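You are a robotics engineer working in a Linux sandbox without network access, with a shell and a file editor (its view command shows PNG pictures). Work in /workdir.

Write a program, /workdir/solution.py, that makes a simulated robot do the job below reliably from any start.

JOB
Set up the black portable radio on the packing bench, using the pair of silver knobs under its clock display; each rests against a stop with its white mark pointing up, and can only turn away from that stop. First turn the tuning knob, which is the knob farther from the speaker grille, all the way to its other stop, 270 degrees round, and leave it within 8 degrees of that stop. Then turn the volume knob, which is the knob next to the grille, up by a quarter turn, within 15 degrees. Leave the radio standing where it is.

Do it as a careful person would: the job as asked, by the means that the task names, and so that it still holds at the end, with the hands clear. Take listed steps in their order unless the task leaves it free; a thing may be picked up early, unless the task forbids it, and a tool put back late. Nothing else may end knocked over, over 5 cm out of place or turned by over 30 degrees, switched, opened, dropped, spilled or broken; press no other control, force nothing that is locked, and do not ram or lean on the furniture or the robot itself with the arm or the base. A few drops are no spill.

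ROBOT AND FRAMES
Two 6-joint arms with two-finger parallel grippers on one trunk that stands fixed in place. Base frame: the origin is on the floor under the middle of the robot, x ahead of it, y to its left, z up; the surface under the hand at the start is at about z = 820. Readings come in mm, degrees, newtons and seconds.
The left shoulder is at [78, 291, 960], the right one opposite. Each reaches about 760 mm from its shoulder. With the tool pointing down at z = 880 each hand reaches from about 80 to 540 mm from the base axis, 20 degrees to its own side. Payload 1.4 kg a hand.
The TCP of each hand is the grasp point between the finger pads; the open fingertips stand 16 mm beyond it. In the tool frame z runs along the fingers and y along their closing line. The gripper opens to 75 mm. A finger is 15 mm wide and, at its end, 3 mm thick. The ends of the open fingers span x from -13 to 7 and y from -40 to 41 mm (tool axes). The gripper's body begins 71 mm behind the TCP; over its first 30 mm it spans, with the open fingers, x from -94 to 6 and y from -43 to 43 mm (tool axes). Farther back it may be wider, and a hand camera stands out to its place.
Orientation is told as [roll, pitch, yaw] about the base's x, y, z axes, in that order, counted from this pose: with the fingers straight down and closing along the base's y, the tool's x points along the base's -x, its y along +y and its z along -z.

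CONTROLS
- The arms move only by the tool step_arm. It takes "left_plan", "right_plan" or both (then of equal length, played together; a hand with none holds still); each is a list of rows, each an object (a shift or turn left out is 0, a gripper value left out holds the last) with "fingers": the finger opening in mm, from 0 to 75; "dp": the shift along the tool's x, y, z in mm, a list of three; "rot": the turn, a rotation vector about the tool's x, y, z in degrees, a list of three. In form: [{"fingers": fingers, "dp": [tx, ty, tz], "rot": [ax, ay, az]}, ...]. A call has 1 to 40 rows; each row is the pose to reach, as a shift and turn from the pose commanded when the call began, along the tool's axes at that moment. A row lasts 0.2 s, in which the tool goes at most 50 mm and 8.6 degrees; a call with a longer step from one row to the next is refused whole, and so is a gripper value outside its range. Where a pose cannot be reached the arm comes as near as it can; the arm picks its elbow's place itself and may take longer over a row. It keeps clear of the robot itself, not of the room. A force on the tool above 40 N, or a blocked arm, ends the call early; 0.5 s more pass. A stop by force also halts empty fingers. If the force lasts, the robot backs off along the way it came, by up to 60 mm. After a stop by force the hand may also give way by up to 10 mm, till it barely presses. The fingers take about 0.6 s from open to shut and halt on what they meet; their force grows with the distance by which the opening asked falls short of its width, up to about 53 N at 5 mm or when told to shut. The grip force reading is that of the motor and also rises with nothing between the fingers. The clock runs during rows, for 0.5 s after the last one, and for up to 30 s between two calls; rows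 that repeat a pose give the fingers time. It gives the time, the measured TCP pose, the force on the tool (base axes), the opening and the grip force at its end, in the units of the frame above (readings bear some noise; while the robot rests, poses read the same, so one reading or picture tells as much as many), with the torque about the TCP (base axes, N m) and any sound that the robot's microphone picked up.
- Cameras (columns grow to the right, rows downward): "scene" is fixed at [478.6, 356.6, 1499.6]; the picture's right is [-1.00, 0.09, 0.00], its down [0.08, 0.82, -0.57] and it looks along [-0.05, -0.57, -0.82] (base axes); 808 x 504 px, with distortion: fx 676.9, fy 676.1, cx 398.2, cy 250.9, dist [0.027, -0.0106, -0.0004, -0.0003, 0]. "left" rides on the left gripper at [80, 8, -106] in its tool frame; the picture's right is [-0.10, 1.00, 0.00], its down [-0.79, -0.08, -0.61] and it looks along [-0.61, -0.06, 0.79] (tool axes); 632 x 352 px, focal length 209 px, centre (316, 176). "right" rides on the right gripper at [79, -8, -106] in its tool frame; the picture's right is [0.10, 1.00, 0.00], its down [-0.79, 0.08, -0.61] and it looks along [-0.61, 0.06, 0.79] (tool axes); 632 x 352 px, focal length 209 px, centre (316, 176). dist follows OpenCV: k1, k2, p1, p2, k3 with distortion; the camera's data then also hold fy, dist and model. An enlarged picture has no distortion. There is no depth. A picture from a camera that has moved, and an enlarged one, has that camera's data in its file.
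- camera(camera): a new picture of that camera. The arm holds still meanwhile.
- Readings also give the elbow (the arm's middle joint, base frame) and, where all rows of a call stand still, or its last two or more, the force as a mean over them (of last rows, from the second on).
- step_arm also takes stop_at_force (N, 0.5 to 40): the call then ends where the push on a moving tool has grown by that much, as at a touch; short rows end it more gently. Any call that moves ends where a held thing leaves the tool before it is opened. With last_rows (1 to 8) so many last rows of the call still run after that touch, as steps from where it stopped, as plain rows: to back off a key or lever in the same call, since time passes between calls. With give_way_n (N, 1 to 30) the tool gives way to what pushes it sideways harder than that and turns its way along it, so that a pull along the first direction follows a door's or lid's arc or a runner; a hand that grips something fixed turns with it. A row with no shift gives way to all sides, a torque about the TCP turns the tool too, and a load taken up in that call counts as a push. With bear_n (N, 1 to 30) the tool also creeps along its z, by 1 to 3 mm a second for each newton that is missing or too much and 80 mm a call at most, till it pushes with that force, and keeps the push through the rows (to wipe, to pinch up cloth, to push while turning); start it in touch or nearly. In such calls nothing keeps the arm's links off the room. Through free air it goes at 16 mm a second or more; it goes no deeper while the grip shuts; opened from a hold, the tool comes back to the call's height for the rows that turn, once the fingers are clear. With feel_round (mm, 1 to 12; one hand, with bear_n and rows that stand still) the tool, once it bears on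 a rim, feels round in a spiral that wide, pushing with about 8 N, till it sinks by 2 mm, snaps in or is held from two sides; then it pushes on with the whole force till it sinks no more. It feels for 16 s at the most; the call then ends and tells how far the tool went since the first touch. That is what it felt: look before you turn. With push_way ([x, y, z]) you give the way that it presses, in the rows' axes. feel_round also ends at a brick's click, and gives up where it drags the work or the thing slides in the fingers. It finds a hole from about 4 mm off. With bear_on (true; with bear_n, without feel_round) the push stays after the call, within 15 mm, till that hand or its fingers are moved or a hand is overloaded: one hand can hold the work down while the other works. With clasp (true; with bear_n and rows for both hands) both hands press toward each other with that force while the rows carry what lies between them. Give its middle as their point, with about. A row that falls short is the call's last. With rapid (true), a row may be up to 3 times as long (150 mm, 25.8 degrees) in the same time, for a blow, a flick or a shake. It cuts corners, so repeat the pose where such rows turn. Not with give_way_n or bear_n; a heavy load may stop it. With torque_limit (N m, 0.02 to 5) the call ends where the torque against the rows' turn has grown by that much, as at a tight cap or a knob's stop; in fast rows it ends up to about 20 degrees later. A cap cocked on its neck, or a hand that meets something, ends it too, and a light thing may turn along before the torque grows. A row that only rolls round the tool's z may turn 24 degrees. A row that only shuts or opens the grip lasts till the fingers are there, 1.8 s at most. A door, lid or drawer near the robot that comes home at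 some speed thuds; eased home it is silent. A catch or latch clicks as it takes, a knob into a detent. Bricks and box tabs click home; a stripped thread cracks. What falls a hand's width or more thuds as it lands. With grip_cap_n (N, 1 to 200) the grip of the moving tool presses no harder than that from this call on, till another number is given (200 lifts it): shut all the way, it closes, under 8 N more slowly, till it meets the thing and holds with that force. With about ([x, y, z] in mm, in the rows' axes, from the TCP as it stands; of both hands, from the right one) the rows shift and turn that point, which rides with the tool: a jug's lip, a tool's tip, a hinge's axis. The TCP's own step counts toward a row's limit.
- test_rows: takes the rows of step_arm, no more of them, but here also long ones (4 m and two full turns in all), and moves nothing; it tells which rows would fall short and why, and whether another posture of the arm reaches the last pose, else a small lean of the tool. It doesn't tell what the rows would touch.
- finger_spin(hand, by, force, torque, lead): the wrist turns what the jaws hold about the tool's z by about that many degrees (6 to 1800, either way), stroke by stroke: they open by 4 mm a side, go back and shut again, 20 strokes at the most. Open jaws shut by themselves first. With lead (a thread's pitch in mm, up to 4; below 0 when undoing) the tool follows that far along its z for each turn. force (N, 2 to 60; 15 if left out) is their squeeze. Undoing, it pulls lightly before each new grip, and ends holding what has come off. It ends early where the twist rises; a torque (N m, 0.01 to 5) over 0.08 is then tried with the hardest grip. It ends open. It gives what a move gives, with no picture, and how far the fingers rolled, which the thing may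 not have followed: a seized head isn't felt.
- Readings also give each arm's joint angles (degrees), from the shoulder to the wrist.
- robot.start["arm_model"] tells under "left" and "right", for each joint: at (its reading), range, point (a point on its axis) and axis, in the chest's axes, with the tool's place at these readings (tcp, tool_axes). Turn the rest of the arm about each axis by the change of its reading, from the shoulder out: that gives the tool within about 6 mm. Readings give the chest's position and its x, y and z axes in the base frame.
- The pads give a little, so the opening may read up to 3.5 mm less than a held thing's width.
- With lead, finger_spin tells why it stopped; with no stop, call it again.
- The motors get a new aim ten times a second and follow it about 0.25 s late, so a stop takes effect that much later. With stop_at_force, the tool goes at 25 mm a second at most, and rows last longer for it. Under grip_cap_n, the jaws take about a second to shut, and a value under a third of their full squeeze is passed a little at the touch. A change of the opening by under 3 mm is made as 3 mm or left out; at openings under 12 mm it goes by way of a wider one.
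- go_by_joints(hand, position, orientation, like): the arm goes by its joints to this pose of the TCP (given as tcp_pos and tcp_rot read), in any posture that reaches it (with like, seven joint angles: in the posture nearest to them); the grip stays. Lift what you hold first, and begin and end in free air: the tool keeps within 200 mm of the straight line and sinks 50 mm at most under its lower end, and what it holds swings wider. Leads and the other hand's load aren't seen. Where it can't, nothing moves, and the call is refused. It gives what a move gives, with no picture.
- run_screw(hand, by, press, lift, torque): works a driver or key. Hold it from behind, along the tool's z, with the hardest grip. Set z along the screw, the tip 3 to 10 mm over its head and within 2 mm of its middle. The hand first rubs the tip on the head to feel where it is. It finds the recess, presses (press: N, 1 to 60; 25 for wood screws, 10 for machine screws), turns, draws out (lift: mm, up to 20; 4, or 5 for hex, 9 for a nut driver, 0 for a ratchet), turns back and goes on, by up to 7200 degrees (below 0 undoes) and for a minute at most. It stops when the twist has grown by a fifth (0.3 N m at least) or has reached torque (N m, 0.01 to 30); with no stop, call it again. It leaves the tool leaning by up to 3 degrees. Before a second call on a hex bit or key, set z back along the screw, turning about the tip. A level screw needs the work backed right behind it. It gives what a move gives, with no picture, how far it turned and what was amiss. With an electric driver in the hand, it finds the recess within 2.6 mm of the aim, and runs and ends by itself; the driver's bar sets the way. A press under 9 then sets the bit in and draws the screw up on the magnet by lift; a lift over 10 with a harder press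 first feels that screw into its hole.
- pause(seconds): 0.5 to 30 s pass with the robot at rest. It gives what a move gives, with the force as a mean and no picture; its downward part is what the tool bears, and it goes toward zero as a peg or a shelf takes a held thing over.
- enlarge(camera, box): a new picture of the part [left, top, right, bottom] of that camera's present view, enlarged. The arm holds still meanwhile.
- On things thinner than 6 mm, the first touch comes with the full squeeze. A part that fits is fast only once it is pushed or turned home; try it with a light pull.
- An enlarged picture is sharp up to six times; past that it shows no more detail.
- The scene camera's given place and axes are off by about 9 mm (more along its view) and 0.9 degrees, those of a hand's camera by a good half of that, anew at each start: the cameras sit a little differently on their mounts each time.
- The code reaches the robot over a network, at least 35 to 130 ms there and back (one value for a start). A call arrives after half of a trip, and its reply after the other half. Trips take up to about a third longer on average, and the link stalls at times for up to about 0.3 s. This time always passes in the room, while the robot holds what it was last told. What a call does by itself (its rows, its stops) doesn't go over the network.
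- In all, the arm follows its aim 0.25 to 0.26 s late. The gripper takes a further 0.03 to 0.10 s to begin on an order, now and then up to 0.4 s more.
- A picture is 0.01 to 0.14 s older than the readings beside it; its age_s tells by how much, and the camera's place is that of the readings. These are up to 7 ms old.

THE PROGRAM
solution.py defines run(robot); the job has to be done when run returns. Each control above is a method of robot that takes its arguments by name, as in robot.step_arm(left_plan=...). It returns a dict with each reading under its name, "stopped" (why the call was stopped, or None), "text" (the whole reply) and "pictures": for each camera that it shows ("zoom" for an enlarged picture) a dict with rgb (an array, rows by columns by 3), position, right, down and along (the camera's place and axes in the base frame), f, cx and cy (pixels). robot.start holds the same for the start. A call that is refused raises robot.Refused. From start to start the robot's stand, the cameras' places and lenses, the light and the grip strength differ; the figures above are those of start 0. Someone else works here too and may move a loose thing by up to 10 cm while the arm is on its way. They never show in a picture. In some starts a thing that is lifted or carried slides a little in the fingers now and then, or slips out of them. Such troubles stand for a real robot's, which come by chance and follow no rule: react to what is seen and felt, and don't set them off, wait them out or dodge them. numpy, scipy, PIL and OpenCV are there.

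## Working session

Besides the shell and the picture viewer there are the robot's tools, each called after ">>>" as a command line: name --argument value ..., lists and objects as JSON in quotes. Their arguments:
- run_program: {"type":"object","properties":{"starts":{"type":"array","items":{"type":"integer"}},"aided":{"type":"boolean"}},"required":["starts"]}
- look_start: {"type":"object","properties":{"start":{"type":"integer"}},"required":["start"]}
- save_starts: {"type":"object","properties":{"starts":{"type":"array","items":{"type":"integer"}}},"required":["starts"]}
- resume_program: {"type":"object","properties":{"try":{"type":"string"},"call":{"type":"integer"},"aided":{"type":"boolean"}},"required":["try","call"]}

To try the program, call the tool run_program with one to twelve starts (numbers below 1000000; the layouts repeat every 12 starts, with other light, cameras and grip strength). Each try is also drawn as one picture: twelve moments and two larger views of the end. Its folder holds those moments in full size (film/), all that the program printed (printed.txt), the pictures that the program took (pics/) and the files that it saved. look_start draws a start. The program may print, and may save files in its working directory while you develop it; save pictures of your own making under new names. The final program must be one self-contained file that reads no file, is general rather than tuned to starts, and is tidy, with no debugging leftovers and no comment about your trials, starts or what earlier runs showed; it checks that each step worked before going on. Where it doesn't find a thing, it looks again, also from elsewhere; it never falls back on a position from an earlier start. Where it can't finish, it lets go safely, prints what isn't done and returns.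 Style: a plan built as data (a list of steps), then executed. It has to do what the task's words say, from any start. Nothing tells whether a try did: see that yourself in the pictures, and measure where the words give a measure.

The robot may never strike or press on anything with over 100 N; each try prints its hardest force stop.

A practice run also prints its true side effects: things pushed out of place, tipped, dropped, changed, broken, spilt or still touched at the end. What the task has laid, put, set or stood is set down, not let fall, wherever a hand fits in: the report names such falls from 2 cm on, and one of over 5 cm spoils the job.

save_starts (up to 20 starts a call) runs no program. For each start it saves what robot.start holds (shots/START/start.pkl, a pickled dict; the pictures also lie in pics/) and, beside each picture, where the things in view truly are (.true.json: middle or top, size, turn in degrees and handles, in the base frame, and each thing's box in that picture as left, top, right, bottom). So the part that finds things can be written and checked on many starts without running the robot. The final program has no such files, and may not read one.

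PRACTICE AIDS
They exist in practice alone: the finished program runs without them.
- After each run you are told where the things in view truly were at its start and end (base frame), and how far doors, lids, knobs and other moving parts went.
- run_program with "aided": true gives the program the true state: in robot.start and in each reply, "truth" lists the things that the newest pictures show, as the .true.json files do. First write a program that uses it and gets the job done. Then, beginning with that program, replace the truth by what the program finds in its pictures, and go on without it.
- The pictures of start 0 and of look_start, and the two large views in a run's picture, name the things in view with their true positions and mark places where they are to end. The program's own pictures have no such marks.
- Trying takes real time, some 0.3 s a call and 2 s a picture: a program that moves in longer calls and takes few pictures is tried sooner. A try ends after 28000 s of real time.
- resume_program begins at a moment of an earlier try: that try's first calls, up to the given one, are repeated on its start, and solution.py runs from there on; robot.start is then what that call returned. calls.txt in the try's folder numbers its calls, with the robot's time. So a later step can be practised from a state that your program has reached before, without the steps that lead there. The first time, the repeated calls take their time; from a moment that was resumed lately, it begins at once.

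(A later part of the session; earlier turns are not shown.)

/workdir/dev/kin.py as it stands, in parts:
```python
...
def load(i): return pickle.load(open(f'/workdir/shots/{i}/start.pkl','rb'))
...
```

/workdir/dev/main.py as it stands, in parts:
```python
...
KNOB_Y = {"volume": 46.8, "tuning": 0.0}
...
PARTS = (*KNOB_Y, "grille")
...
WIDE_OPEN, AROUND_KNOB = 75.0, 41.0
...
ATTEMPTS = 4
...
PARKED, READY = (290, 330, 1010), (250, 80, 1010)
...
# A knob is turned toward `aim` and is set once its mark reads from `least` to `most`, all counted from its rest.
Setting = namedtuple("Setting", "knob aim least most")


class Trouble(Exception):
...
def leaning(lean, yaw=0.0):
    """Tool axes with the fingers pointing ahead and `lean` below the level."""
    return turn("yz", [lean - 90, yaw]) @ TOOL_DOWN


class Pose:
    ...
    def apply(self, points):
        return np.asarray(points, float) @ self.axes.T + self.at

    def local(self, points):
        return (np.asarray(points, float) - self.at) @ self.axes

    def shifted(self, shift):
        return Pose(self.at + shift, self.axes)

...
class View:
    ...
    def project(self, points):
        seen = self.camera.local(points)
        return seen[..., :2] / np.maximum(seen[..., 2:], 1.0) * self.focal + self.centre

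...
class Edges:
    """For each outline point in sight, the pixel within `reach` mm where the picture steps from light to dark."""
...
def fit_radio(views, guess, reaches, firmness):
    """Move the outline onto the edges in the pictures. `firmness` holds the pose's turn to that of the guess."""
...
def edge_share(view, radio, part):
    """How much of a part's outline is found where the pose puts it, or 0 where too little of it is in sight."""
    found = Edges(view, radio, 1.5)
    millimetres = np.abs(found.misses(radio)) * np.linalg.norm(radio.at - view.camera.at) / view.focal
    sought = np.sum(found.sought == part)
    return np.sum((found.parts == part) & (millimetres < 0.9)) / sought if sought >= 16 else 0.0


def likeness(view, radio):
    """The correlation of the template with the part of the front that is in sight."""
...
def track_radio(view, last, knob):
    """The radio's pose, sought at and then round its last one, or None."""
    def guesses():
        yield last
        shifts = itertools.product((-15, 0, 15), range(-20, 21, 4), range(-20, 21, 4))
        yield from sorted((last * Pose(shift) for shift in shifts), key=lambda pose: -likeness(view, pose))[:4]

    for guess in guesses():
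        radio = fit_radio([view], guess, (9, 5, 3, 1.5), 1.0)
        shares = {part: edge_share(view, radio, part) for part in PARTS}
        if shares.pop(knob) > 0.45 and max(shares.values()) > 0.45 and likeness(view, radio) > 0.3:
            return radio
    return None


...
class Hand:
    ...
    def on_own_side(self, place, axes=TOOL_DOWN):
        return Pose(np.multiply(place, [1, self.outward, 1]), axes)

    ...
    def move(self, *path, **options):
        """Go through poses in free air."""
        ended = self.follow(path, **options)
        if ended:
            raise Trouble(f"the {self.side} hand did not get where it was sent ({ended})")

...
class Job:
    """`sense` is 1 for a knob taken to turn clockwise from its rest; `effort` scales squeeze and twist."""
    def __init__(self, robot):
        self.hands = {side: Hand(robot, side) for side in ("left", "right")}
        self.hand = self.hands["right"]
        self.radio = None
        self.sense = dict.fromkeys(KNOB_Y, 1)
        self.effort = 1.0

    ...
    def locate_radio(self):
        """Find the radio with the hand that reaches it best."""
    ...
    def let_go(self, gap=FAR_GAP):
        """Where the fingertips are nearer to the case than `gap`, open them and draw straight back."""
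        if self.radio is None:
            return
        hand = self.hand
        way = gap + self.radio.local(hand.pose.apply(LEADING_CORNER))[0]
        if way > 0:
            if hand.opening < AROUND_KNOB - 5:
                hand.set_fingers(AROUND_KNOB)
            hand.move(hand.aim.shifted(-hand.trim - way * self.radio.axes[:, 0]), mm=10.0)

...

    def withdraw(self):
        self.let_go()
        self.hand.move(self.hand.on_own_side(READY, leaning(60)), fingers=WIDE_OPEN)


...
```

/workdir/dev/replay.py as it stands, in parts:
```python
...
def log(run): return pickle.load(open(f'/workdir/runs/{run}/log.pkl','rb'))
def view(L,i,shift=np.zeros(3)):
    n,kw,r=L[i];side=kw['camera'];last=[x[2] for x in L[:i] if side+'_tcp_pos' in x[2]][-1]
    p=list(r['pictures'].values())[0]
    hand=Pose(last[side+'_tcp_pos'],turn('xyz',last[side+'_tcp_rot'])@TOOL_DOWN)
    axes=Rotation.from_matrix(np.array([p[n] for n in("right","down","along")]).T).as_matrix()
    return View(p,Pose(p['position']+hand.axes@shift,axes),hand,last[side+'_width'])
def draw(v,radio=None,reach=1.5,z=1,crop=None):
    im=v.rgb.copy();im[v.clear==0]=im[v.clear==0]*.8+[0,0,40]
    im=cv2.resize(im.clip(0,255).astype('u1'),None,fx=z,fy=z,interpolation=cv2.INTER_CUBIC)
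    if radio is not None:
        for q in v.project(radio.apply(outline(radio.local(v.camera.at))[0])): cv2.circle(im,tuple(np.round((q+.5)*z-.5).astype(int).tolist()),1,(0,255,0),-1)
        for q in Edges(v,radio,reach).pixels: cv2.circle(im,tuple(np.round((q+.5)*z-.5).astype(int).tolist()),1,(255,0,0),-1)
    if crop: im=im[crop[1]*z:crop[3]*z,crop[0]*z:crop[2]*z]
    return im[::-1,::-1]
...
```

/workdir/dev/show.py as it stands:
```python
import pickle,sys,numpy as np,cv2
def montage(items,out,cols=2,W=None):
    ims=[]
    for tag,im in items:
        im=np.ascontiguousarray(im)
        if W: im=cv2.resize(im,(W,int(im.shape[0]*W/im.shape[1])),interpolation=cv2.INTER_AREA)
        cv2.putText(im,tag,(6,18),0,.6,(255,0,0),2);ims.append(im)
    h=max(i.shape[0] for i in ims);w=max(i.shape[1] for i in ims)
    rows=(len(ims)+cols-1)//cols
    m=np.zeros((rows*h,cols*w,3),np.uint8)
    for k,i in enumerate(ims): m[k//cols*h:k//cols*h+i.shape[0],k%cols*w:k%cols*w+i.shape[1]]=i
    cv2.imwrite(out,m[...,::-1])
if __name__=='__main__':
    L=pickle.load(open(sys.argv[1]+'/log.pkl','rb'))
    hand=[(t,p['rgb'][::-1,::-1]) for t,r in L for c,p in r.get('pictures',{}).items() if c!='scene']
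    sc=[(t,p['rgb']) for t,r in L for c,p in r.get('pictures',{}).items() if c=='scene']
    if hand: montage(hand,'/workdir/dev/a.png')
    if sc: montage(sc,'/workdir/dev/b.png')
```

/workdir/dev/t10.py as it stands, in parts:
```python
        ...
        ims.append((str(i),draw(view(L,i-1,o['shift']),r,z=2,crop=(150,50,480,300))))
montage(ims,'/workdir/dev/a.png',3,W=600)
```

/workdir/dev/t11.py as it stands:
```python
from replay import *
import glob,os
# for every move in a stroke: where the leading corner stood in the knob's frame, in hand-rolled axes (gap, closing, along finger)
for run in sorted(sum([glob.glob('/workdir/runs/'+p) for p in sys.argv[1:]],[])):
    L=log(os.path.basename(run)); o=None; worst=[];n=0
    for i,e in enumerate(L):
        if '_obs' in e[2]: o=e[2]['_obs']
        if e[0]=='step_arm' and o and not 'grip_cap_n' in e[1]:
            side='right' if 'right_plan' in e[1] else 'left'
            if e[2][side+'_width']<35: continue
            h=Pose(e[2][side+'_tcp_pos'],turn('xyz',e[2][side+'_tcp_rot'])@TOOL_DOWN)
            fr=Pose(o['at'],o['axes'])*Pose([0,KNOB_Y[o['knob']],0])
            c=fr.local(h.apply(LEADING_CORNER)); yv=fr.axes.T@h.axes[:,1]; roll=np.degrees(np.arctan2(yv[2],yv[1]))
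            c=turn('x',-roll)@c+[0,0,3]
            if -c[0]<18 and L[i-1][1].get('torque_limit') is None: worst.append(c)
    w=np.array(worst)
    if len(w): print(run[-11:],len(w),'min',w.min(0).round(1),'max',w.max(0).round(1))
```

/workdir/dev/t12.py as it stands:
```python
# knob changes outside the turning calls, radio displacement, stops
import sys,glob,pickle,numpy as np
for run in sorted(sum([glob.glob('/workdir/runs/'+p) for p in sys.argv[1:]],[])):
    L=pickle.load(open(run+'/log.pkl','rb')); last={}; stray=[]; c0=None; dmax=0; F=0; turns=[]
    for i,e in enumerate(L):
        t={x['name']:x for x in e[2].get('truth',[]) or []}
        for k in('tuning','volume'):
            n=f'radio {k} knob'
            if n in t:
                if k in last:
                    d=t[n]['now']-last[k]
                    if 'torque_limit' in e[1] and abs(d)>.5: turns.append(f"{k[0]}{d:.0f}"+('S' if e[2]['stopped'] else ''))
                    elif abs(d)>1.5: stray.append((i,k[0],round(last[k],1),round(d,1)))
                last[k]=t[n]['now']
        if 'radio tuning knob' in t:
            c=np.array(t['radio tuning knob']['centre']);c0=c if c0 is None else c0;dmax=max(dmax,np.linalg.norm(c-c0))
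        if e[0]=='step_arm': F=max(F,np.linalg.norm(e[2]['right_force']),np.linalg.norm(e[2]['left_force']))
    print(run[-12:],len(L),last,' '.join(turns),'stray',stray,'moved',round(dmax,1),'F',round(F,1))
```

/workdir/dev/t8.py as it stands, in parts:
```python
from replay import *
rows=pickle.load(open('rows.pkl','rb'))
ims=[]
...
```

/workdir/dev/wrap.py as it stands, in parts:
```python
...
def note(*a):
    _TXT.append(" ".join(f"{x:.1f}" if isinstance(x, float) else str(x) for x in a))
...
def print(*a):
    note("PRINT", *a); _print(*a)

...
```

>>> run_program --starts '[12,18,19,20,21,22]' --aided true

```text
start 12: the program ran to its end; ended at 188 s after 165 calls; force stops 0; side effects: none; picture: runs/010_start12/film.png
truly, at the start (base frame, mm): radio tuning knob middle [451.0, 1.0, 876.0], turned to 0.0 degrees (shut 0.0, open 270.0); radio volume knob middle [451.0, 48.0, 876.0], turned to 0.0 degrees (shut 0.0, open 270.0); radio middle [502.0, 100.0, 916.0], turned -90.0 degrees; tagging gun middle [472.0, -370.0, 835.0], turned -70.0 degrees; tagging gun trigger middle [430.0, -366.0, 835.0], slid to -0.0 (shut 0.0, open 14.0); belt buckle middle [670.0, 100.0, 824.0], turned -69.0 degrees; belt buckle middle [670.0, -20.0, 824.0], turned -55.0 degrees; belt buckle middle [670.0, 40.0, 824.0], turned -62.0 degrees
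truly, at the end (base frame, mm): radio tuning knob middle [451.0, 1.0, 876.0], turned to 270.0 degrees (shut 0.0, open 270.0); radio volume knob middle [451.0, 48.0, 876.0], turned to 90.1 degrees (shut 0.0, open 270.0); radio middle [502.0, 100.0, 916.0], turned -90.0 degrees; tagging gun middle [472.0, -370.0, 835.0], turned -70.0 degrees; tagging gun trigger middle [430.0, -366.0, 835.0], slid to -0.0 (shut 0.0, open 14.0); belt pack middle [670.0, 360.0, 831.0], turned -85.0 degrees
truly, parts that move: radio tuning knob turns from 0 (shut) to 270 (open) degrees: 0 at the start, 0 to 270 on the way, 270 at the end; radio volume knob turns from 0 (shut) to 270 (open) degrees: 0 at the start, 0 to 90.1 on the way, 90.1 at the end; tagging gun trigger slides from 0 (shut) to 14 (open) mm: -0 at the start, -0 to -0 on the way, -0 at the end
The tuning knob stands at 270 degrees.
The volume knob stands at 90 degrees.
The tuning knob stands at 270 degrees.
The radio is set up.

start 18: the program ran to its end; ended at 191 s after 157 calls; force stops 0; side effects: none; picture: runs/010_start18/film.png
truly, at the start (base frame, mm): radio tuning knob middle [501.0, -49.0, 876.0], turned to 0.0 degrees (shut 0.0, open 270.0); radio volume knob middle [501.0, -2.0, 876.0], turned to 0.0 degrees (shut 0.0, open 270.0); radio middle [552.0, 50.0, 916.0], turned -90.0 degrees; tagging gun trigger middle [481.0, -416.0, 835.0], slid to -0.0 (shut 0.0, open 14.0); tagging gun middle [523.0, -420.0, 835.0], turned -70.0 degrees; belt buckle middle [720.0, 50.0, 824.0], turned -69.0 degrees
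truly, at the end (base frame, mm): radio tuning knob middle [501.0, -48.0, 876.0], turned to 269.9 degrees (shut 0.0, open 270.0); radio volume knob middle [501.0, -1.0, 876.0], turned to 90.3 degrees (shut 0.0, open 270.0); radio middle [552.0, 51.0, 916.0], turned -90.0 degrees; tagging gun middle [523.0, -420.0, 835.0], turned -70.0 degrees; tagging gun trigger middle [481.0, -416.0, 835.0], slid to -0.0 (shut 0.0, open 14.0)
truly, parts that move: radio tuning knob turns from 0 (shut) to 270 (open) degrees: 0 at the start, 0 to 269.9 on the way, 269.9 at the end; radio volume knob turns from 0 (shut) to 270 (open) degrees: 0 at the start, 0 to 90.3 on the way, 90.3 at the end; tagging gun trigger slides from 0 (shut) to 14 (open) mm: -0 at the start, -0 to -0 on the way, -0 at the end
The tuning knob stands at 270 degrees.
The volume knob stands at 91 degrees.
The tuning knob stands at 269 degrees.
The radio is set up.

start 19: the program ran to its end; ended at 186 s after 159 calls; force stops 0; side effects: none; picture: runs/010_start19/film.png
truly, at the start (base frame, mm): radio tuning knob middle [451.0, -49.0, 876.0], turned to 0.0 degrees (shut 0.0, open 270.0); radio volume knob middle [451.0, -2.0, 876.0], turned to 0.0 degrees (shut 0.0, open 270.0); radio middle [502.0, 50.0, 916.0], turned -90.0 degrees; tagging gun middle [473.0, -420.0, 835.0], turned -70.0 degrees; tagging gun trigger middle [431.0, -416.0, 835.0], slid to -0.0 (shut 0.0, open 14.0); belt buckle middle [670.0, -70.0, 824.0], turned -55.0 degrees; belt buckle middle [670.0, -10.0, 824.0], turned -62.0 degrees; belt buckle middle [670.0, 50.0, 824.0], turned -69.0 degrees
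truly, at the end (base frame, mm): radio tuning knob middle [451.0, -48.0, 876.0], turned to 270.0 degrees (shut 0.0, open 270.0); radio volume knob middle [451.0, -1.0, 876.0], turned to 89.9 degrees (shut 0.0, open 270.0); radio middle [502.0, 51.0, 916.0], turned -90.0 degrees; tagging gun middle [473.0, -420.0, 835.0], turned -70.0 degrees; tagging gun trigger middle [431.0, -416.0, 835.0], slid to -0.0 (shut 0.0, open 14.0); belt pack middle [670.0, 310.0, 831.0], turned -85.0 degrees; belt pack middle [670.0, 490.0, 831.0], turned -94.0 degrees
truly, parts that move: radio tuning knob turns from 0 (shut) to 270 (open) degrees: 0 at the start, 0 to 270 on the way, 270 at the end; radio volume knob turns from 0 (shut) to 270 (open) degrees: 0 at the start, 0 to 89.9 on the way, 89.9 at the end; tagging gun trigger slides from 0 (shut) to 14 (open) mm: -0 at the start, -0 to -0 on the way, -0 at the end
The tuning knob stands at 270 degrees.
The volume knob stands at 90 degrees.
The tuning knob stands at 270 degrees.
The radio is set up.

start 20: the program ran to its end; ended at 178 s after 155 calls; force stops 0; side effects: none; picture: runs/010_start20/film.png
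truly, at the start (base frame, mm): radio tuning knob middle [451.0, 1.0, 876.0], turned to 0.0 degrees (shut 0.0, open 270.0); radio volume knob middle [451.0, 48.0, 876.0], turned to 0.0 degrees (shut 0.0, open 270.0); radio middle [502.0, 100.0, 916.0], turned -90.0 degrees; tagging gun middle [472.0, -370.0, 835.0], turned -70.0 degrees; tagging gun trigger middle [430.0, -366.0, 835.0], slid to -0.0 (shut 0.0, open 14.0); belt buckle middle [670.0, -20.0, 824.0], turned -55.0 degrees; belt buckle middle [670.0, 100.0, 824.0], turned -69.0 degrees; belt buckle middle [670.0, 40.0, 824.0], turned -62.0 degrees
truly, at the end (base frame, mm): radio tuning knob middle [451.0, 2.0, 876.0], turned to 270.0 degrees (shut 0.0, open 270.0); radio volume knob middle [451.0, 48.0, 876.0], turned to 90.4 degrees (shut 0.0, open 270.0); radio middle [502.0, 100.0, 916.0], turned -90.0 degrees; tagging gun middle [472.0, -370.0, 835.0], turned -70.0 degrees; tagging gun trigger middle [430.0, -366.0, 835.0], slid to -0.0 (shut 0.0, open 14.0); belt pack middle [670.0, 360.0, 831.0], turned -85.0 degrees
truly, parts that move: radio tuning knob turns from 0 (shut) to 270 (open) degrees: 0 at the start, 0 to 270 on the way, 270 at the end; radio volume knob turns from 0 (shut) to 270 (open) degrees: 0 at the start, 0 to 90.4 on the way, 90.4 at the end; tagging gun trigger slides from 0 (shut) to 14 (open) mm: -0 at the start, -0 to -0 on the way, -0 at the end
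The tuning knob stands at 270 degrees.
The volume knob stands at 91 degrees.
The tuning knob stands at 270 degrees.
The radio is set up.

start 21: the program ran to its end; ended at 198 s after 162 calls; force stops 0; side effects: none; picture: runs/010_start21/film.png
truly, at the start (base frame, mm): radio tuning knob middle [401.0, -49.0, 876.0], turned to 0.0 degrees (shut 0.0, open 270.0); radio volume knob middle [401.0, -2.0, 876.0], turned to 0.0 degrees (shut 0.0, open 270.0); radio middle [452.0, 50.0, 916.0], turned -90.0 degrees; tagging gun middle [422.0, -420.0, 835.0], turned -70.0 degrees; tagging gun trigger middle [380.0, -416.0, 835.0], slid to -0.0 (shut 0.0, open 14.0); belt buckle middle [620.0, -70.0, 824.0], turned -55.0 degrees; belt buckle middle [620.0, 50.0, 824.0], turned -69.0 degrees; belt buckle middle [620.0, -10.0, 824.0], turned -62.0 degrees; belt buckle middle [680.0, -70.0, 824.0], turned -76.0 degrees; belt buckle middle [680.0, 50.0, 824.0], turned -90.0 degrees
truly, at the end (base frame, mm): radio tuning knob middle [401.0, -49.0, 876.0], turned to 270.0 degrees (shut 0.0, open 270.0); radio volume knob middle [401.0, -2.0, 876.0], turned to 90.0 degrees (shut 0.0, open 270.0); radio middle [452.0, 50.0, 916.0], turned -90.0 degrees; belt pack middle [620.0, 310.0, 831.0], turned -85.0 degrees; tagging gun middle [422.0, -420.0, 835.0], turned -70.0 degrees; tagging gun trigger middle [380.0, -416.0, 835.0], slid to -0.0 (shut 0.0, open 14.0); belt pack middle [620.0, 490.0, 831.0], turned -94.0 degrees; belt buckle middle [620.0, -70.0, 824.0], turned -55.0 degrees; belt buckle middle [620.0, -10.0, 824.0], turned -62.0 degrees; belt buckle middle [620.0, 50.0, 824.0], turned -69.0 degrees
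truly, parts that move: radio tuning knob turns from 0 (shut) to 270 (open) degrees: 0 at the start, 0 to 270 on the way, 270 at the end; radio volume knob turns from 0 (shut) to 270 (open) degrees: 0 at the start, 0 to 90 on the way, 90 at the end; tagging gun trigger slides from 0 (shut) to 14 (open) mm: -0 at the start, -0 to -0 on the way, -0 at the end
The tuning knob stands at 270 degrees.
The volume knob stands at 90 degrees.
The tuning knob stands at 270 degrees.
The radio is set up.

start 22: the program ran to its end; ended at 189 s after 155 calls; force stops 0; side effects: none; picture: runs/010_start22/film.png
truly, at the start (base frame, mm): radio tuning knob middle [501.0, -49.0, 876.0], turned to 0.0 degrees (shut 0.0, open 270.0); radio volume knob middle [501.0, -2.0, 876.0], turned to 0.0 degrees (shut 0.0, open 270.0); radio middle [552.0, 50.0, 916.0], turned -90.0 degrees; tagging gun middle [523.0, -420.0, 835.0], turned -70.0 degrees; tagging gun trigger middle [481.0, -416.0, 835.0], slid to -0.0 (shut 0.0, open 14.0)
truly, at the end (base frame, mm): radio tuning knob middle [500.0, -48.0, 876.0], turned to 270.0 degrees (shut 0.0, open 270.0); radio volume knob middle [500.0, -1.0, 876.0], turned to 90.6 degrees (shut 0.0, open 270.0); radio middle [552.0, 51.0, 916.0], turned -90.0 degrees; tagging gun middle [523.0, -420.0, 835.0], turned -70.0 degrees; tagging gun trigger middle [481.0, -416.0, 835.0], slid to -0.0 (shut 0.0, open 14.0)
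truly, parts that move: radio tuning knob turns from 0 (shut) to 270 (open) degrees: 0 at the start, 0 to 270 on the way, 270 at the end; radio volume knob turns from 0 (shut) to 270 (open) degrees: 0 at the start, 0 to 90.6 on the way, 90.6 at the end; tagging gun trigger slides from 0 (shut) to 14 (open) mm: -0 at the start, -0 to -0 on the way, -0 at the end
The tuning knob stands at 270 degrees.
The volume knob stands at 91 degrees.
The tuning knob stands at 270 degrees.
The radio is set up.
```

```bash
cd /workdir; python3 dev/t12.py '010*'; (cd dev; python3 t11.py '010*'; python3 t7.py '009*' '010*' | cut -c1-150); grep -c "shift None" runs/009*/notes.txt runs/010*/notes.txt | grep -v ":0"; grep -c "search None" runs/009*/notes.txt runs/010*/notes.txt | grep -v ":0"; grep -h drift runs/010_start12/notes.txt
python3 - <<'E'
s=open('dev/main.py').read()
a=s.index('    def withdraw(')
s=s[:a]+'''    def recover(self):
        """After a setback: get clear of the radio and find it anew."""
        if self.radio is not None:
            self.let_go()
            self.locate_radio()

    def withdraw(self):
        if self.radio is not None:
            self.let_go()
        self.hand.move(self.hand.on_own_side(READY, leaning(60)), fingers=WIDE_OPEN)


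PLAN = [
    Step("make room for the working hand", Job.use_hand, ["right"]),
    Step("find the radio", Job.locate_radio, []),
    Step("turn the tuning knob to its other stop", Job.set_knob, [Setting("tuning", 280, 267, 290)]),
    Step("turn the volume knob up a quarter turn", Job.set_knob, [Setting("volume", 90, 84, 96)]),
    Step("check that the tuning knob is still set", Job.set_knob, [Setting("tuning", 280, 264, 290)]),
    Step("check that the volume knob is still set", Job.set_knob, [Setting("volume", 90, 80, 100)]),
]
LAST_STEP = Step("take the hand clear", Job.withdraw, [])


def carry_out(job, step, setbacks):
    """Try a step a few times; tells whether it worked."""
    for attempt in range(ATTEMPTS):
        try:
            if attempt:
                job.recover()
            step.action(job, *step.arguments)
            return True
        except setbacks as setback:
            print(f"Could not {step.name}: {setback}.")
    return False


def run(robot):
    job, setbacks = Job(robot), (Trouble, robot.Refused)
    undone = list(PLAN)
    while undone and carry_out(job, undone[0], setbacks):
        undone.pop(0)
    if not carry_out(job, LAST_STEP, setbacks):
        undone.append(LAST_STEP)
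    print("Not done: " + "; ".join(step.name for step in undone) + "." if undone else "The radio is set up.")
'''
s=s.replace('''        if self.radio is None:
            return
        hand = self.hand
        way =''','''        hand = self.hand
        way =''')
s=s.replace('''Setting = namedtuple("Setting", "knob aim least most")
''','''Setting = namedtuple("Setting", "knob aim least most")
Step = namedtuple("Step", "name action arguments")
''')
open('dev/main.py','w').write(s)
E
cat > dev/f1.py <<'E'

# faults: wrong direction at first, left hand, and a radio estimate that jumps
LEFT_HAND_FROM = -200
_init = Job.__init__
def _i(self, robot):
    _init(self, robot); self.sense = dict.fromkeys(KNOB_Y, -1)
Job.__init__ = _i
_n = [0]
_stroke = Job.stroke
def _st(self, knob, start, end):
    _n[0] += 1
    if _n[0] == 4:
        self.radio = self.radio.shifted([20, -47, 0]); note("FAULT")
    return _stroke(self, knob, start, end)
Job.stroke = _st
E
cat dev/main.py dev/wrap.py dev/f1.py > solution.py
```

```text
/010_start12 166 {'tuning': 270.0, 'volume': 90.1} t57 t55 t56 t56 t46 v44 v44 stray [(148, 'v', 88.3, 1.8)] moved 0 F 9.9
/010_start18 158 {'tuning': 269.9, 'volume': 90.3} t57 t55 t56 t56 t44S v43 v45 stray [(140, 'v', 88.1, 2.2)] moved 1.0 F 9.3
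/010_start19 160 {'tuning': 270.0, 'volume': 89.9} t59 t56 t56 t56 t43 v43 v46 stray [] moved 1.0 F 8.9
/010_start20 156 {'tuning': 270.0, 'volume': 90.4} t57 t56 t57 t55 t45 v42 v46 stray [(138, 'v', 88.1, 2.3)] moved 1.0 F 10.2
/010_start21 163 {'tuning': 270.0, 'volume': 90.0} t57 t55 t57 t56 t45 v45 v43 stray [(145, 'v', 88.3, 1.7)] moved 1.0 F 8.4
/010_start22 156 {'tuning': 270.0, 'volume': 90.6} t57 t56 t57 t52 t48 v43 v44 stray [(138, 'v', 87.6, 3.0)] moved 1.4 F 9.3
010_start12 12 min [-9.7 -4.4 -3.3] max [-4.6  0.7  3.7]
010_start18 9 min [-8.8 -1.8 -0.6] max [-6.3  0.3  2.6]
010_start19 13 min [-8.5 -2.3 -2.5] max [-4.5  1.1  3.9]
010_start20 10 min [-9.3 -1.5 -0.1] max [-5.7  0.4  2.4]
010_start21 15 min [-9.6 -3.4 -2.5] max [-4.4  0.8  5.7]
010_start22 10 min [-8.  -2.1 -1.6] max [-5.2  0.4  3.7]
above -5 5 n 60 none 0 mean [-0.72 -0.46 -0.21] min [-2.55 -2.5  -2.44] max [0.37 0.57 0.78]
above 80 100 n 26 none 0 mean [3.31 2.23 1.17] min [1.85 1.12 0.35] max [4.78 3.37 1.96]
above 260 275 n 52 none 0 mean [-3.15 -2.07 -1.01] min [-4.72 -3.08 -1.57] max [-1.83 -0.99 -0.17]
 share min 0.7666666666666667 other 0.9310344827586207 likeness 0.7295303271508401
level -5 5 n 105 none 0 mean [-0.37 -0.28 -0.18] min [-1.72 -1.15 -0.62] max [0.64 0.59 0.71]
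level 5 80 n 64 none 0 mean [-0.64 -0.22  0.2 ] min [-1.9  -1.15 -0.33] max [0.18 0.63 1.14]
level 80 100 n 13 none 0 mean [-0.64 -0.16  0.31] min [-0.94 -0.46  0.03] max [-0.39  0.05  0.58]
level 100 260 n 96 none 3 mean [0.12 0.13 0.14] min [-1.43 -0.73 -0.89] max [1.41 0.88 0.68]
level 260 275 n 13 none 0 mean [ 0.53  0.   -0.54] min [-0.08 -0.49 -1.07] max [2.29 1.55 0.81]
 share min 0.4583333333333333 other 0.8157894736842105 likeness 0.4644511738476413
drift tuning -9.6 48.0 [ 0.4  1.9 -6.8] [  3.5   4.3 -13.7]
drift tuning -9.2 48.0 [ 0.6  1.7 -6.8] [  2.6   5.7 -13.5]
drift tuning -9.2 48.0 [ 0.5  2.1 -6.8] [  2.5   5.8 -13.3]
drift tuning -9.2 48.0 [ 0.8  1.8 -6.6] [  2.2   5.5 -13.6]
drift tuning -10.0 48.0 [ 0.6  1.8 -6.8] [  2.5   5.7 -13.6]
drift volume -36.4 10.0 [-0.7 -1.  -5.7] [  1.1  -2.1 -13. ]
drift volume -36.6 10.0 [-0.6 -0.9 -5.8] [ -0.2  -0.1 -12.4]
```

>>> run_program --starts '[4,5,6]' --aided true

```text
start 4: the program ran to its end; ended at 278 s after 255 calls; force stops 0; side effects: none; picture: runs/011_start4/film.png
truly, at the start (base frame, mm): radio tuning knob middle [451.0, 1.0, 876.0], turned to 0.0 degrees (shut 0.0, open 270.0); radio volume knob middle [451.0, 48.0, 876.0], turned to 0.0 degrees (shut 0.0, open 270.0); radio middle [502.0, 100.0, 916.0], turned -90.0 degrees; tagging gun middle [472.0, -370.0, 835.0], turned -70.0 degrees; tagging gun trigger middle [430.0, -366.0, 835.0], slid to -0.0 (shut 0.0, open 14.0); belt buckle middle [670.0, -20.0, 824.0], turned -55.0 degrees; belt buckle middle [670.0, 40.0, 824.0], turned -62.0 degrees
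truly, at the end (base frame, mm): radio tuning knob middle [448.0, 1.0, 876.0], turned to 270.0 degrees (shut 0.0, open 270.0); radio volume knob middle [449.0, 48.0, 876.0], turned to 89.9 degrees (shut 0.0, open 270.0); tagging gun trigger middle [430.0, -366.0, 835.0], slid to -0.0 (shut 0.0, open 14.0); tagging gun middle [472.0, -370.0, 835.0], turned -70.0 degrees; radio middle [501.0, 100.0, 916.0], turned -90.0 degrees; tape roller middle [542.0, -595.0, 886.0], turned -150.0 degrees; tape roller front wheel middle [452.0, -647.0, 834.0], turned to -0.0 degrees (shut 0.0, open 360.0); tape roller rear wheel middle [552.0, -590.0, 828.0], turned to -0.0 degrees (shut 0.0, open 360.0)
truly, parts that move: radio tuning knob turns from 0 (shut) to 270 (open) degrees: 0 at the start, 0 to 270 on the way, 270 at the end; radio volume knob turns from 0 (shut) to 270 (open) degrees: 0 at the start, 0 to 89.9 on the way, 89.9 at the end; tagging gun trigger slides from 0 (shut) to 14 (open) mm: -0 at the start, -0 to -0 on the way, -0 at the end; tape roller front wheel turns from 0 (shut) to 360 (open) degrees: -0 at the start, -0 to -0 on the way, -0 at the end; tape roller rear wheel turns from 0 (shut) to 360 (open) degrees: -0 at the start, -0 to -0 on the way, -0 at the end
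Could not turn the tuning knob to its other stop: the radio is not where it was last seen.
The tuning knob stands at 270 degrees.
The volume knob stands at 90 degrees.
The tuning knob stands at 270 degrees.
The volume knob stands at 90 degrees.
The radio is set up.

start 5: the program ran to its end; ended at 271 s after 246 calls; force stops 0; side effects: none; picture: runs/011_start5/film.png
truly, at the start (base frame, mm): radio tuning knob middle [401.0, -49.0, 876.0], turned to 0.0 degrees (shut 0.0, open 270.0); radio volume knob middle [401.0, -2.0, 876.0], turned to 0.0 degrees (shut 0.0, open 270.0); radio middle [452.0, 50.0, 916.0], turned -90.0 degrees; tagging gun middle [423.0, -420.0, 835.0], turned -70.0 degrees; tagging gun trigger middle [381.0, -416.0, 835.0], slid to -0.0 (shut 0.0, open 14.0); belt buckle middle [620.0, -70.0, 824.0], turned -55.0 degrees; belt buckle middle [620.0, -10.0, 824.0], turned -62.0 degrees; belt buckle middle [620.0, 50.0, 824.0], turned -69.0 degrees; belt buckle middle [680.0, -70.0, 824.0], turned -76.0 degrees; belt buckle middle [680.0, -10.0, 824.0], turned -83.0 degrees
truly, at the end (base frame, mm): radio tuning knob middle [399.0, -48.0, 876.0], turned to 270.0 degrees (shut 0.0, open 270.0); radio volume knob middle [400.0, -2.0, 876.0], turned to 89.4 degrees (shut 0.0, open 270.0); tagging gun trigger middle [381.0, -416.0, 835.0], slid to -0.0 (shut 0.0, open 14.0); tagging gun middle [423.0, -420.0, 835.0], turned -70.0 degrees; radio middle [451.0, 50.0, 916.0], turned -90.0 degrees; tape roller middle [493.0, -645.0, 886.0], turned -150.0 degrees; belt buckle middle [620.0, 50.0, 824.0], turned -69.0 degrees; tape roller rear wheel middle [502.0, -640.0, 828.0], turned to -0.0 degrees (shut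 0.0, open 360.0); packing carton front flap middle [673.0, -490.0, 1052.0], turned to 120.1 degrees (shut 0.0, open 120.0); belt buckle middle [620.0, -10.0, 824.0], turned -62.0 degrees; tape roller front wheel middle [403.0, -697.0, 834.0], turned to -0.0 degrees (shut 0.0, open 360.0); belt buckle middle [620.0, -70.0, 824.0], turned -55.0 degrees
truly, parts that move: radio tuning knob turns from 0 (shut) to 270 (open) degrees: 0 at the start, 0 to 270 on the way, 270 at the end; radio volume knob turns from 0 (shut) to 270 (open) degrees: 0 at the start, 0 to 89.4 on the way, 89.4 at the end; tagging gun trigger slides from 0 (shut) to 14 (open) mm: -0 at the start, -0 to -0 on the way, -0 at the end; tape roller rear wheel turns from 0 (shut) to 360 (open) degrees: -0 at the start, -0 to -0 on the way, -0 at the end; packing carton front flap turns from 0 (shut) to 120 (open) degrees: 120.1 at the start, 120.1 to 120.1 on the way, 120.1 at the end; tape roller front wheel turns from 0 (shut) to 360 (open) degrees: -0 at the start, -0 to -0 on the way, -0 at the end
Could not turn the tuning knob to its other stop: the radio is not where it was last seen.
The tuning knob stands at 270 degrees.
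The volume knob stands at 90 degrees.
The tuning knob stands at 270 degrees.
The volume knob stands at 90 degrees.
The radio is set up.

start 6: the program ran to its end; ended at 279 s after 250 calls; force stops 0; side effects: none; picture: runs/011_start6/film.png
truly, at the start (base frame, mm): radio tuning knob middle [501.0, -49.0, 876.0], turned to 0.0 degrees (shut 0.0, open 270.0); radio volume knob middle [501.0, -2.0, 876.0], turned to 0.0 degrees (shut 0.0, open 270.0); radio middle [552.0, 50.0, 916.0], turned -90.0 degrees; tagging gun middle [522.0, -420.0, 835.0], turned -70.0 degrees; tagging gun trigger middle [480.0, -416.0, 835.0], slid to -0.0 (shut 0.0, open 14.0); belt buckle middle [720.0, 50.0, 824.0], turned -69.0 degrees
truly, at the end (base frame, mm): radio tuning knob middle [500.0, -49.0, 876.0], turned to 270.0 degrees (shut 0.0, open 270.0); radio volume knob middle [500.0, -2.0, 876.0], turned to 89.6 degrees (shut 0.0, open 270.0); tagging gun trigger middle [480.0, -416.0, 835.0], slid to -0.0 (shut 0.0, open 14.0); tagging gun middle [522.0, -420.0, 835.0], turned -70.0 degrees; radio middle [552.0, 49.0, 916.0], turned -90.0 degrees; tape roller middle [592.0, -645.0, 886.0], turned -150.0 degrees
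truly, parts that move: radio tuning knob turns from 0 (shut) to 270 (open) degrees: 0 at the start, 0 to 270 on the way, 270 at the end; radio volume knob turns from 0 (shut) to 270 (open) degrees: 0 at the start, 0 to 89.6 on the way, 89.6 at the end; tagging gun trigger slides from 0 (shut) to 14 (open) mm: -0 at the start, -0 to -0 on the way, -0 at the end
Could not turn the tuning knob to its other stop: the radio is not where it was last seen.
The tuning knob stands at 270 degrees.
The volume knob stands at 90 degrees.
The tuning knob stands at 270 degrees.
The volume knob stands at 90 degrees.
The radio is set up.
```

```bash
cd /workdir; python3 dev/t12.py '011*'; cat > dev/t13.py <<'E'
from replay import *
import glob,os
rows=pickle.load(open('rows.pkl','rb'))
sh=lambda r:r[6][PARTS.index(r[2])]
rows.sort(key=sh); print(np.round([sh(r) for r in rows[:30]],2))
ims=[]
for r in rows[:6]:
    for run in sorted(glob.glob('/workdir/runs/0*'+r[0]))[::-1]:
        if run.split('/')[-1][:3] not in sys.argv[1:]: continue
        L=log(os.path.basename(run))
        if r[1]<len(L) and '_obs' in L[r[1]][2]: break
    o=L[r[1]][2]['_obs'];p=Pose(o['at'],o['axes'])
    c=view(L,r[1],o['shift']);w=view(L,r[1]-1,o['shift'])
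    q=w.project(p.apply([-15,KNOB_Y[r[2]],0])).astype(int)
    ims.append((f'{r[0][-3:]} {r[1]} {sh(r):.2f}',np.ascontiguousarray(draw(w,p,z=6,crop=(q[0]-30,q[1]-30,q[0]+30,q[1]+30)))))
    ims.append((f'{edge_share(c,p,r[2]):.2f}',np.ascontiguousarray(draw(c,p,crop=(140,0,492,352)))))
montage(ims,'/workdir/dev/a.png',6,W=300)
E
cd dev; python3 t13.py 009 010
```

```text
s/011_start4 256 {'tuning': 270.0, 'volume': 89.9} t57 t55 t57 t55 t46 v44 v46 stray [] moved 3.0 F 9.1
s/011_start5 247 {'tuning': 270.0, 'volume': 89.4} t57 t57 t56 t56 t44 v44 v45 stray [] moved 2.2 F 7.8
s/011_start6 251 {'tuning': 270.0, 'volume': 89.6} t57 t56 t56 t55 t45 v46 v44 stray [] moved 1.0 F 10.1
[0.46 0.52 0.54 0.56 0.58 0.58 0.6  0.62 0.62 0.62 0.62 0.62 0.62 0.62 0.62 0.65 0.65 0.65 0.65 0.65 0.67 0.67 0.67 0.67 0.67 0.67 0.67 0.68 0.69 0.69]
```

View /workdir/dev/a.png

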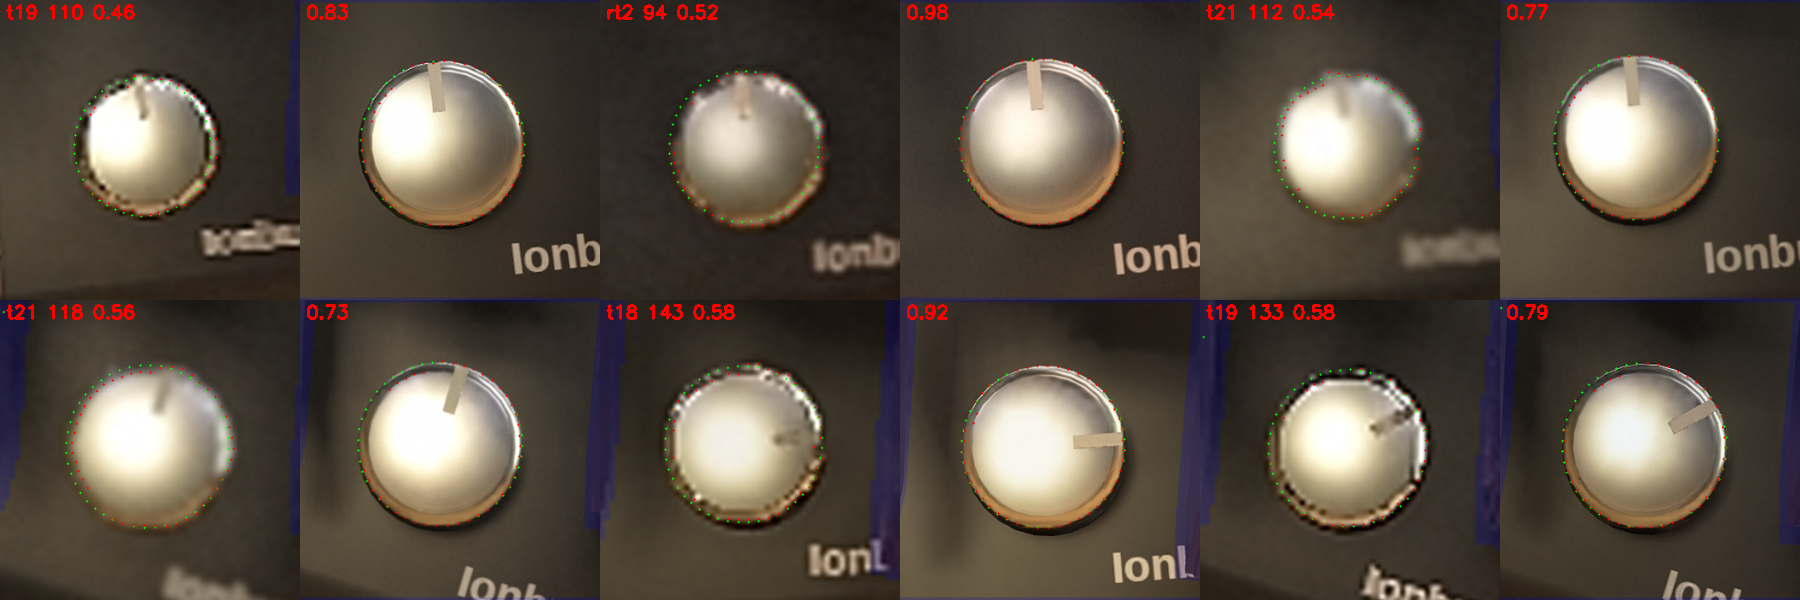

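```bash
cd /workdir; python3 - <<'E'
s=open('dev/main.py').read()
s=s.replace('''    found = Edges(view, radio, 1.5)
''','''    slack = 1.0 if part == "grille" else 2.0
    found = Edges(view, radio, slack + 0.6)
''').replace('(millimetres < 0.9)','(millimetres < slack)').replace('shares.pop(knob) > 0.45 and max(shares.values()) > 0.45','shares.pop(knob) > 0.55 and max(shares.values()) > 0.55')
open('dev/main.py','w').write(s)
E
cat > dev/t14.py <<'E'
from replay import *
import glob,os,warnings
from multiprocessing import Pool
cv2.setNumThreads(1)
def one(run):
    L=log(os.path.basename(run));rng=np.random.default_rng(len(L));out=[];fp=[]
    for i,e in enumerate(L):
        if '_obs' in e[2]:
            o=e[2]['_obs'];r=Pose(o['at'],o['axes']);k=o['knob'];w=view(L,i-1,o['shift'])
            f=fit_radio([w],r*Pose(rng.normal(0,2,3)),(9,5,3,1.5),1.0)
            sh={p:edge_share(w,f,p) for p in PARTS}
            out.append((sh.pop(k),max(sh.values()),likeness(w,f),np.linalg.norm(f.apply([0,KNOB_Y[k],0])-r.apply([0,KNOB_Y[k],0]))))
            if i%5==0:
                d=rng.normal(0,1,3)*[1,1,.3];d*=rng.uniform(10,100)/np.linalg.norm(d)
                if rng.random()<.25: d=np.array([0,47*rng.choice([-1,1]),0])+rng.normal(0,3,3)
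                t=track_radio(w,r*Pose(d),k)
                fp.append((*d,np.nan if t is None else np.linalg.norm(t.apply([0,KNOB_Y[k],0])-r.apply([0,KNOB_Y[k],0]))))
    return out,fp
if __name__=='__main__':
    runs=sorted(sum([glob.glob('/workdir/runs/'+p) for p in sys.argv[1:]],[]))
    R=Pool(os.cpu_count()).map(one,runs)
    A=np.array(sum([r[0] for r in R],[]));F=np.array(sum([r[1] for r in R],[]))
    print(len(A),'min',A.min(0),'p1',np.percentile(A,1,axis=0),'max err',A[:,3].max())
    print(len(F),'rejected',np.isnan(F[:,3]).sum(),'right',(F[:,3]<3).sum(),'wrong',F[F[:,3]>=3])
    print('rejected near',F[np.isnan(F[:,3])&(np.linalg.norm(F[:,:3],axis=1)<28)])
E
cd dev; nproc; time python3 t14.py '008*' '009*' '010*' '011*'
```

```text
2
748 min [0.9  0.92 0.46 0.03] p1 [0.94 0.96 0.51 0.13] max err 3.721614711173699
146 rejected 80 right 62 wrong [[ -6.53  -9.57   4.25  16.36]
 [-38.97 -45.1    3.19  50.29]
 [-32.79  -5.85   4.14   3.32]
 [-21.59 -20.54  -2.31  36.02]]
rejected near []
real	1m14.831s
user	2m15.031s
sys	0m4.056s
```

```bash
cd /workdir; sed -i 's/shares.pop(knob) > 0.55 and max(shares.values()) > 0.55 and likeness(view, radio) > 0.3/shares.pop(knob) > 0.75 and max(shares.values()) > 0.75 and likeness(view, radio) > 0.35/' dev/main.py; cd dev; python3 - <<'E'
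s=open('t14.py').read()
s=s.replace("if i%5==0:","if i%2==0:").replace("fp.append((*d,np.nan if t is None else np.linalg.norm(t.apply([0,KNOB_Y[k],0])-r.apply([0,KNOB_Y[k],0]))))",
"fp.append((*d,np.nan if t is None else np.linalg.norm(t.apply([0,KNOB_Y[k],0])-r.apply([0,KNOB_Y[k],0])),PARTS.index(k),*([0]*7 if t is None else [*[edge_share(w,t,p) for p in PARTS],likeness(w,t),*r.local(t.at)])))")
s=s.replace("'wrong',F[F[:,3]>=3])","'wrong');print(F[F[:,3]>=3])")
open('t14.py','w').write(s)
E
time python3 t14.py '008*' '009*' '010*' '011*'
```

```text
748 min [0.88 0.92 0.46 0.02] p1 [0.94 0.96 0.51 0.12] max err 3.721614711173699
379 rejected 272 right 104 wrong
[[ 85.7  -14.89   8.32   5.39   1.     0.91   1.     0.21   0.69   5.36  -0.3    0.44]
 [ 16.88  -0.63   4.49   3.62   1.     1.     1.     1.     0.82  -3.43  -0.7    0.9 ]
 [ -8.68  31.25   3.25   4.03   1.     1.     0.85   1.     0.8    3.85   1.18  -0.11]]
rejected near []
real	2m40.712s
user	4m51.722s
sys	0m7.069s
```

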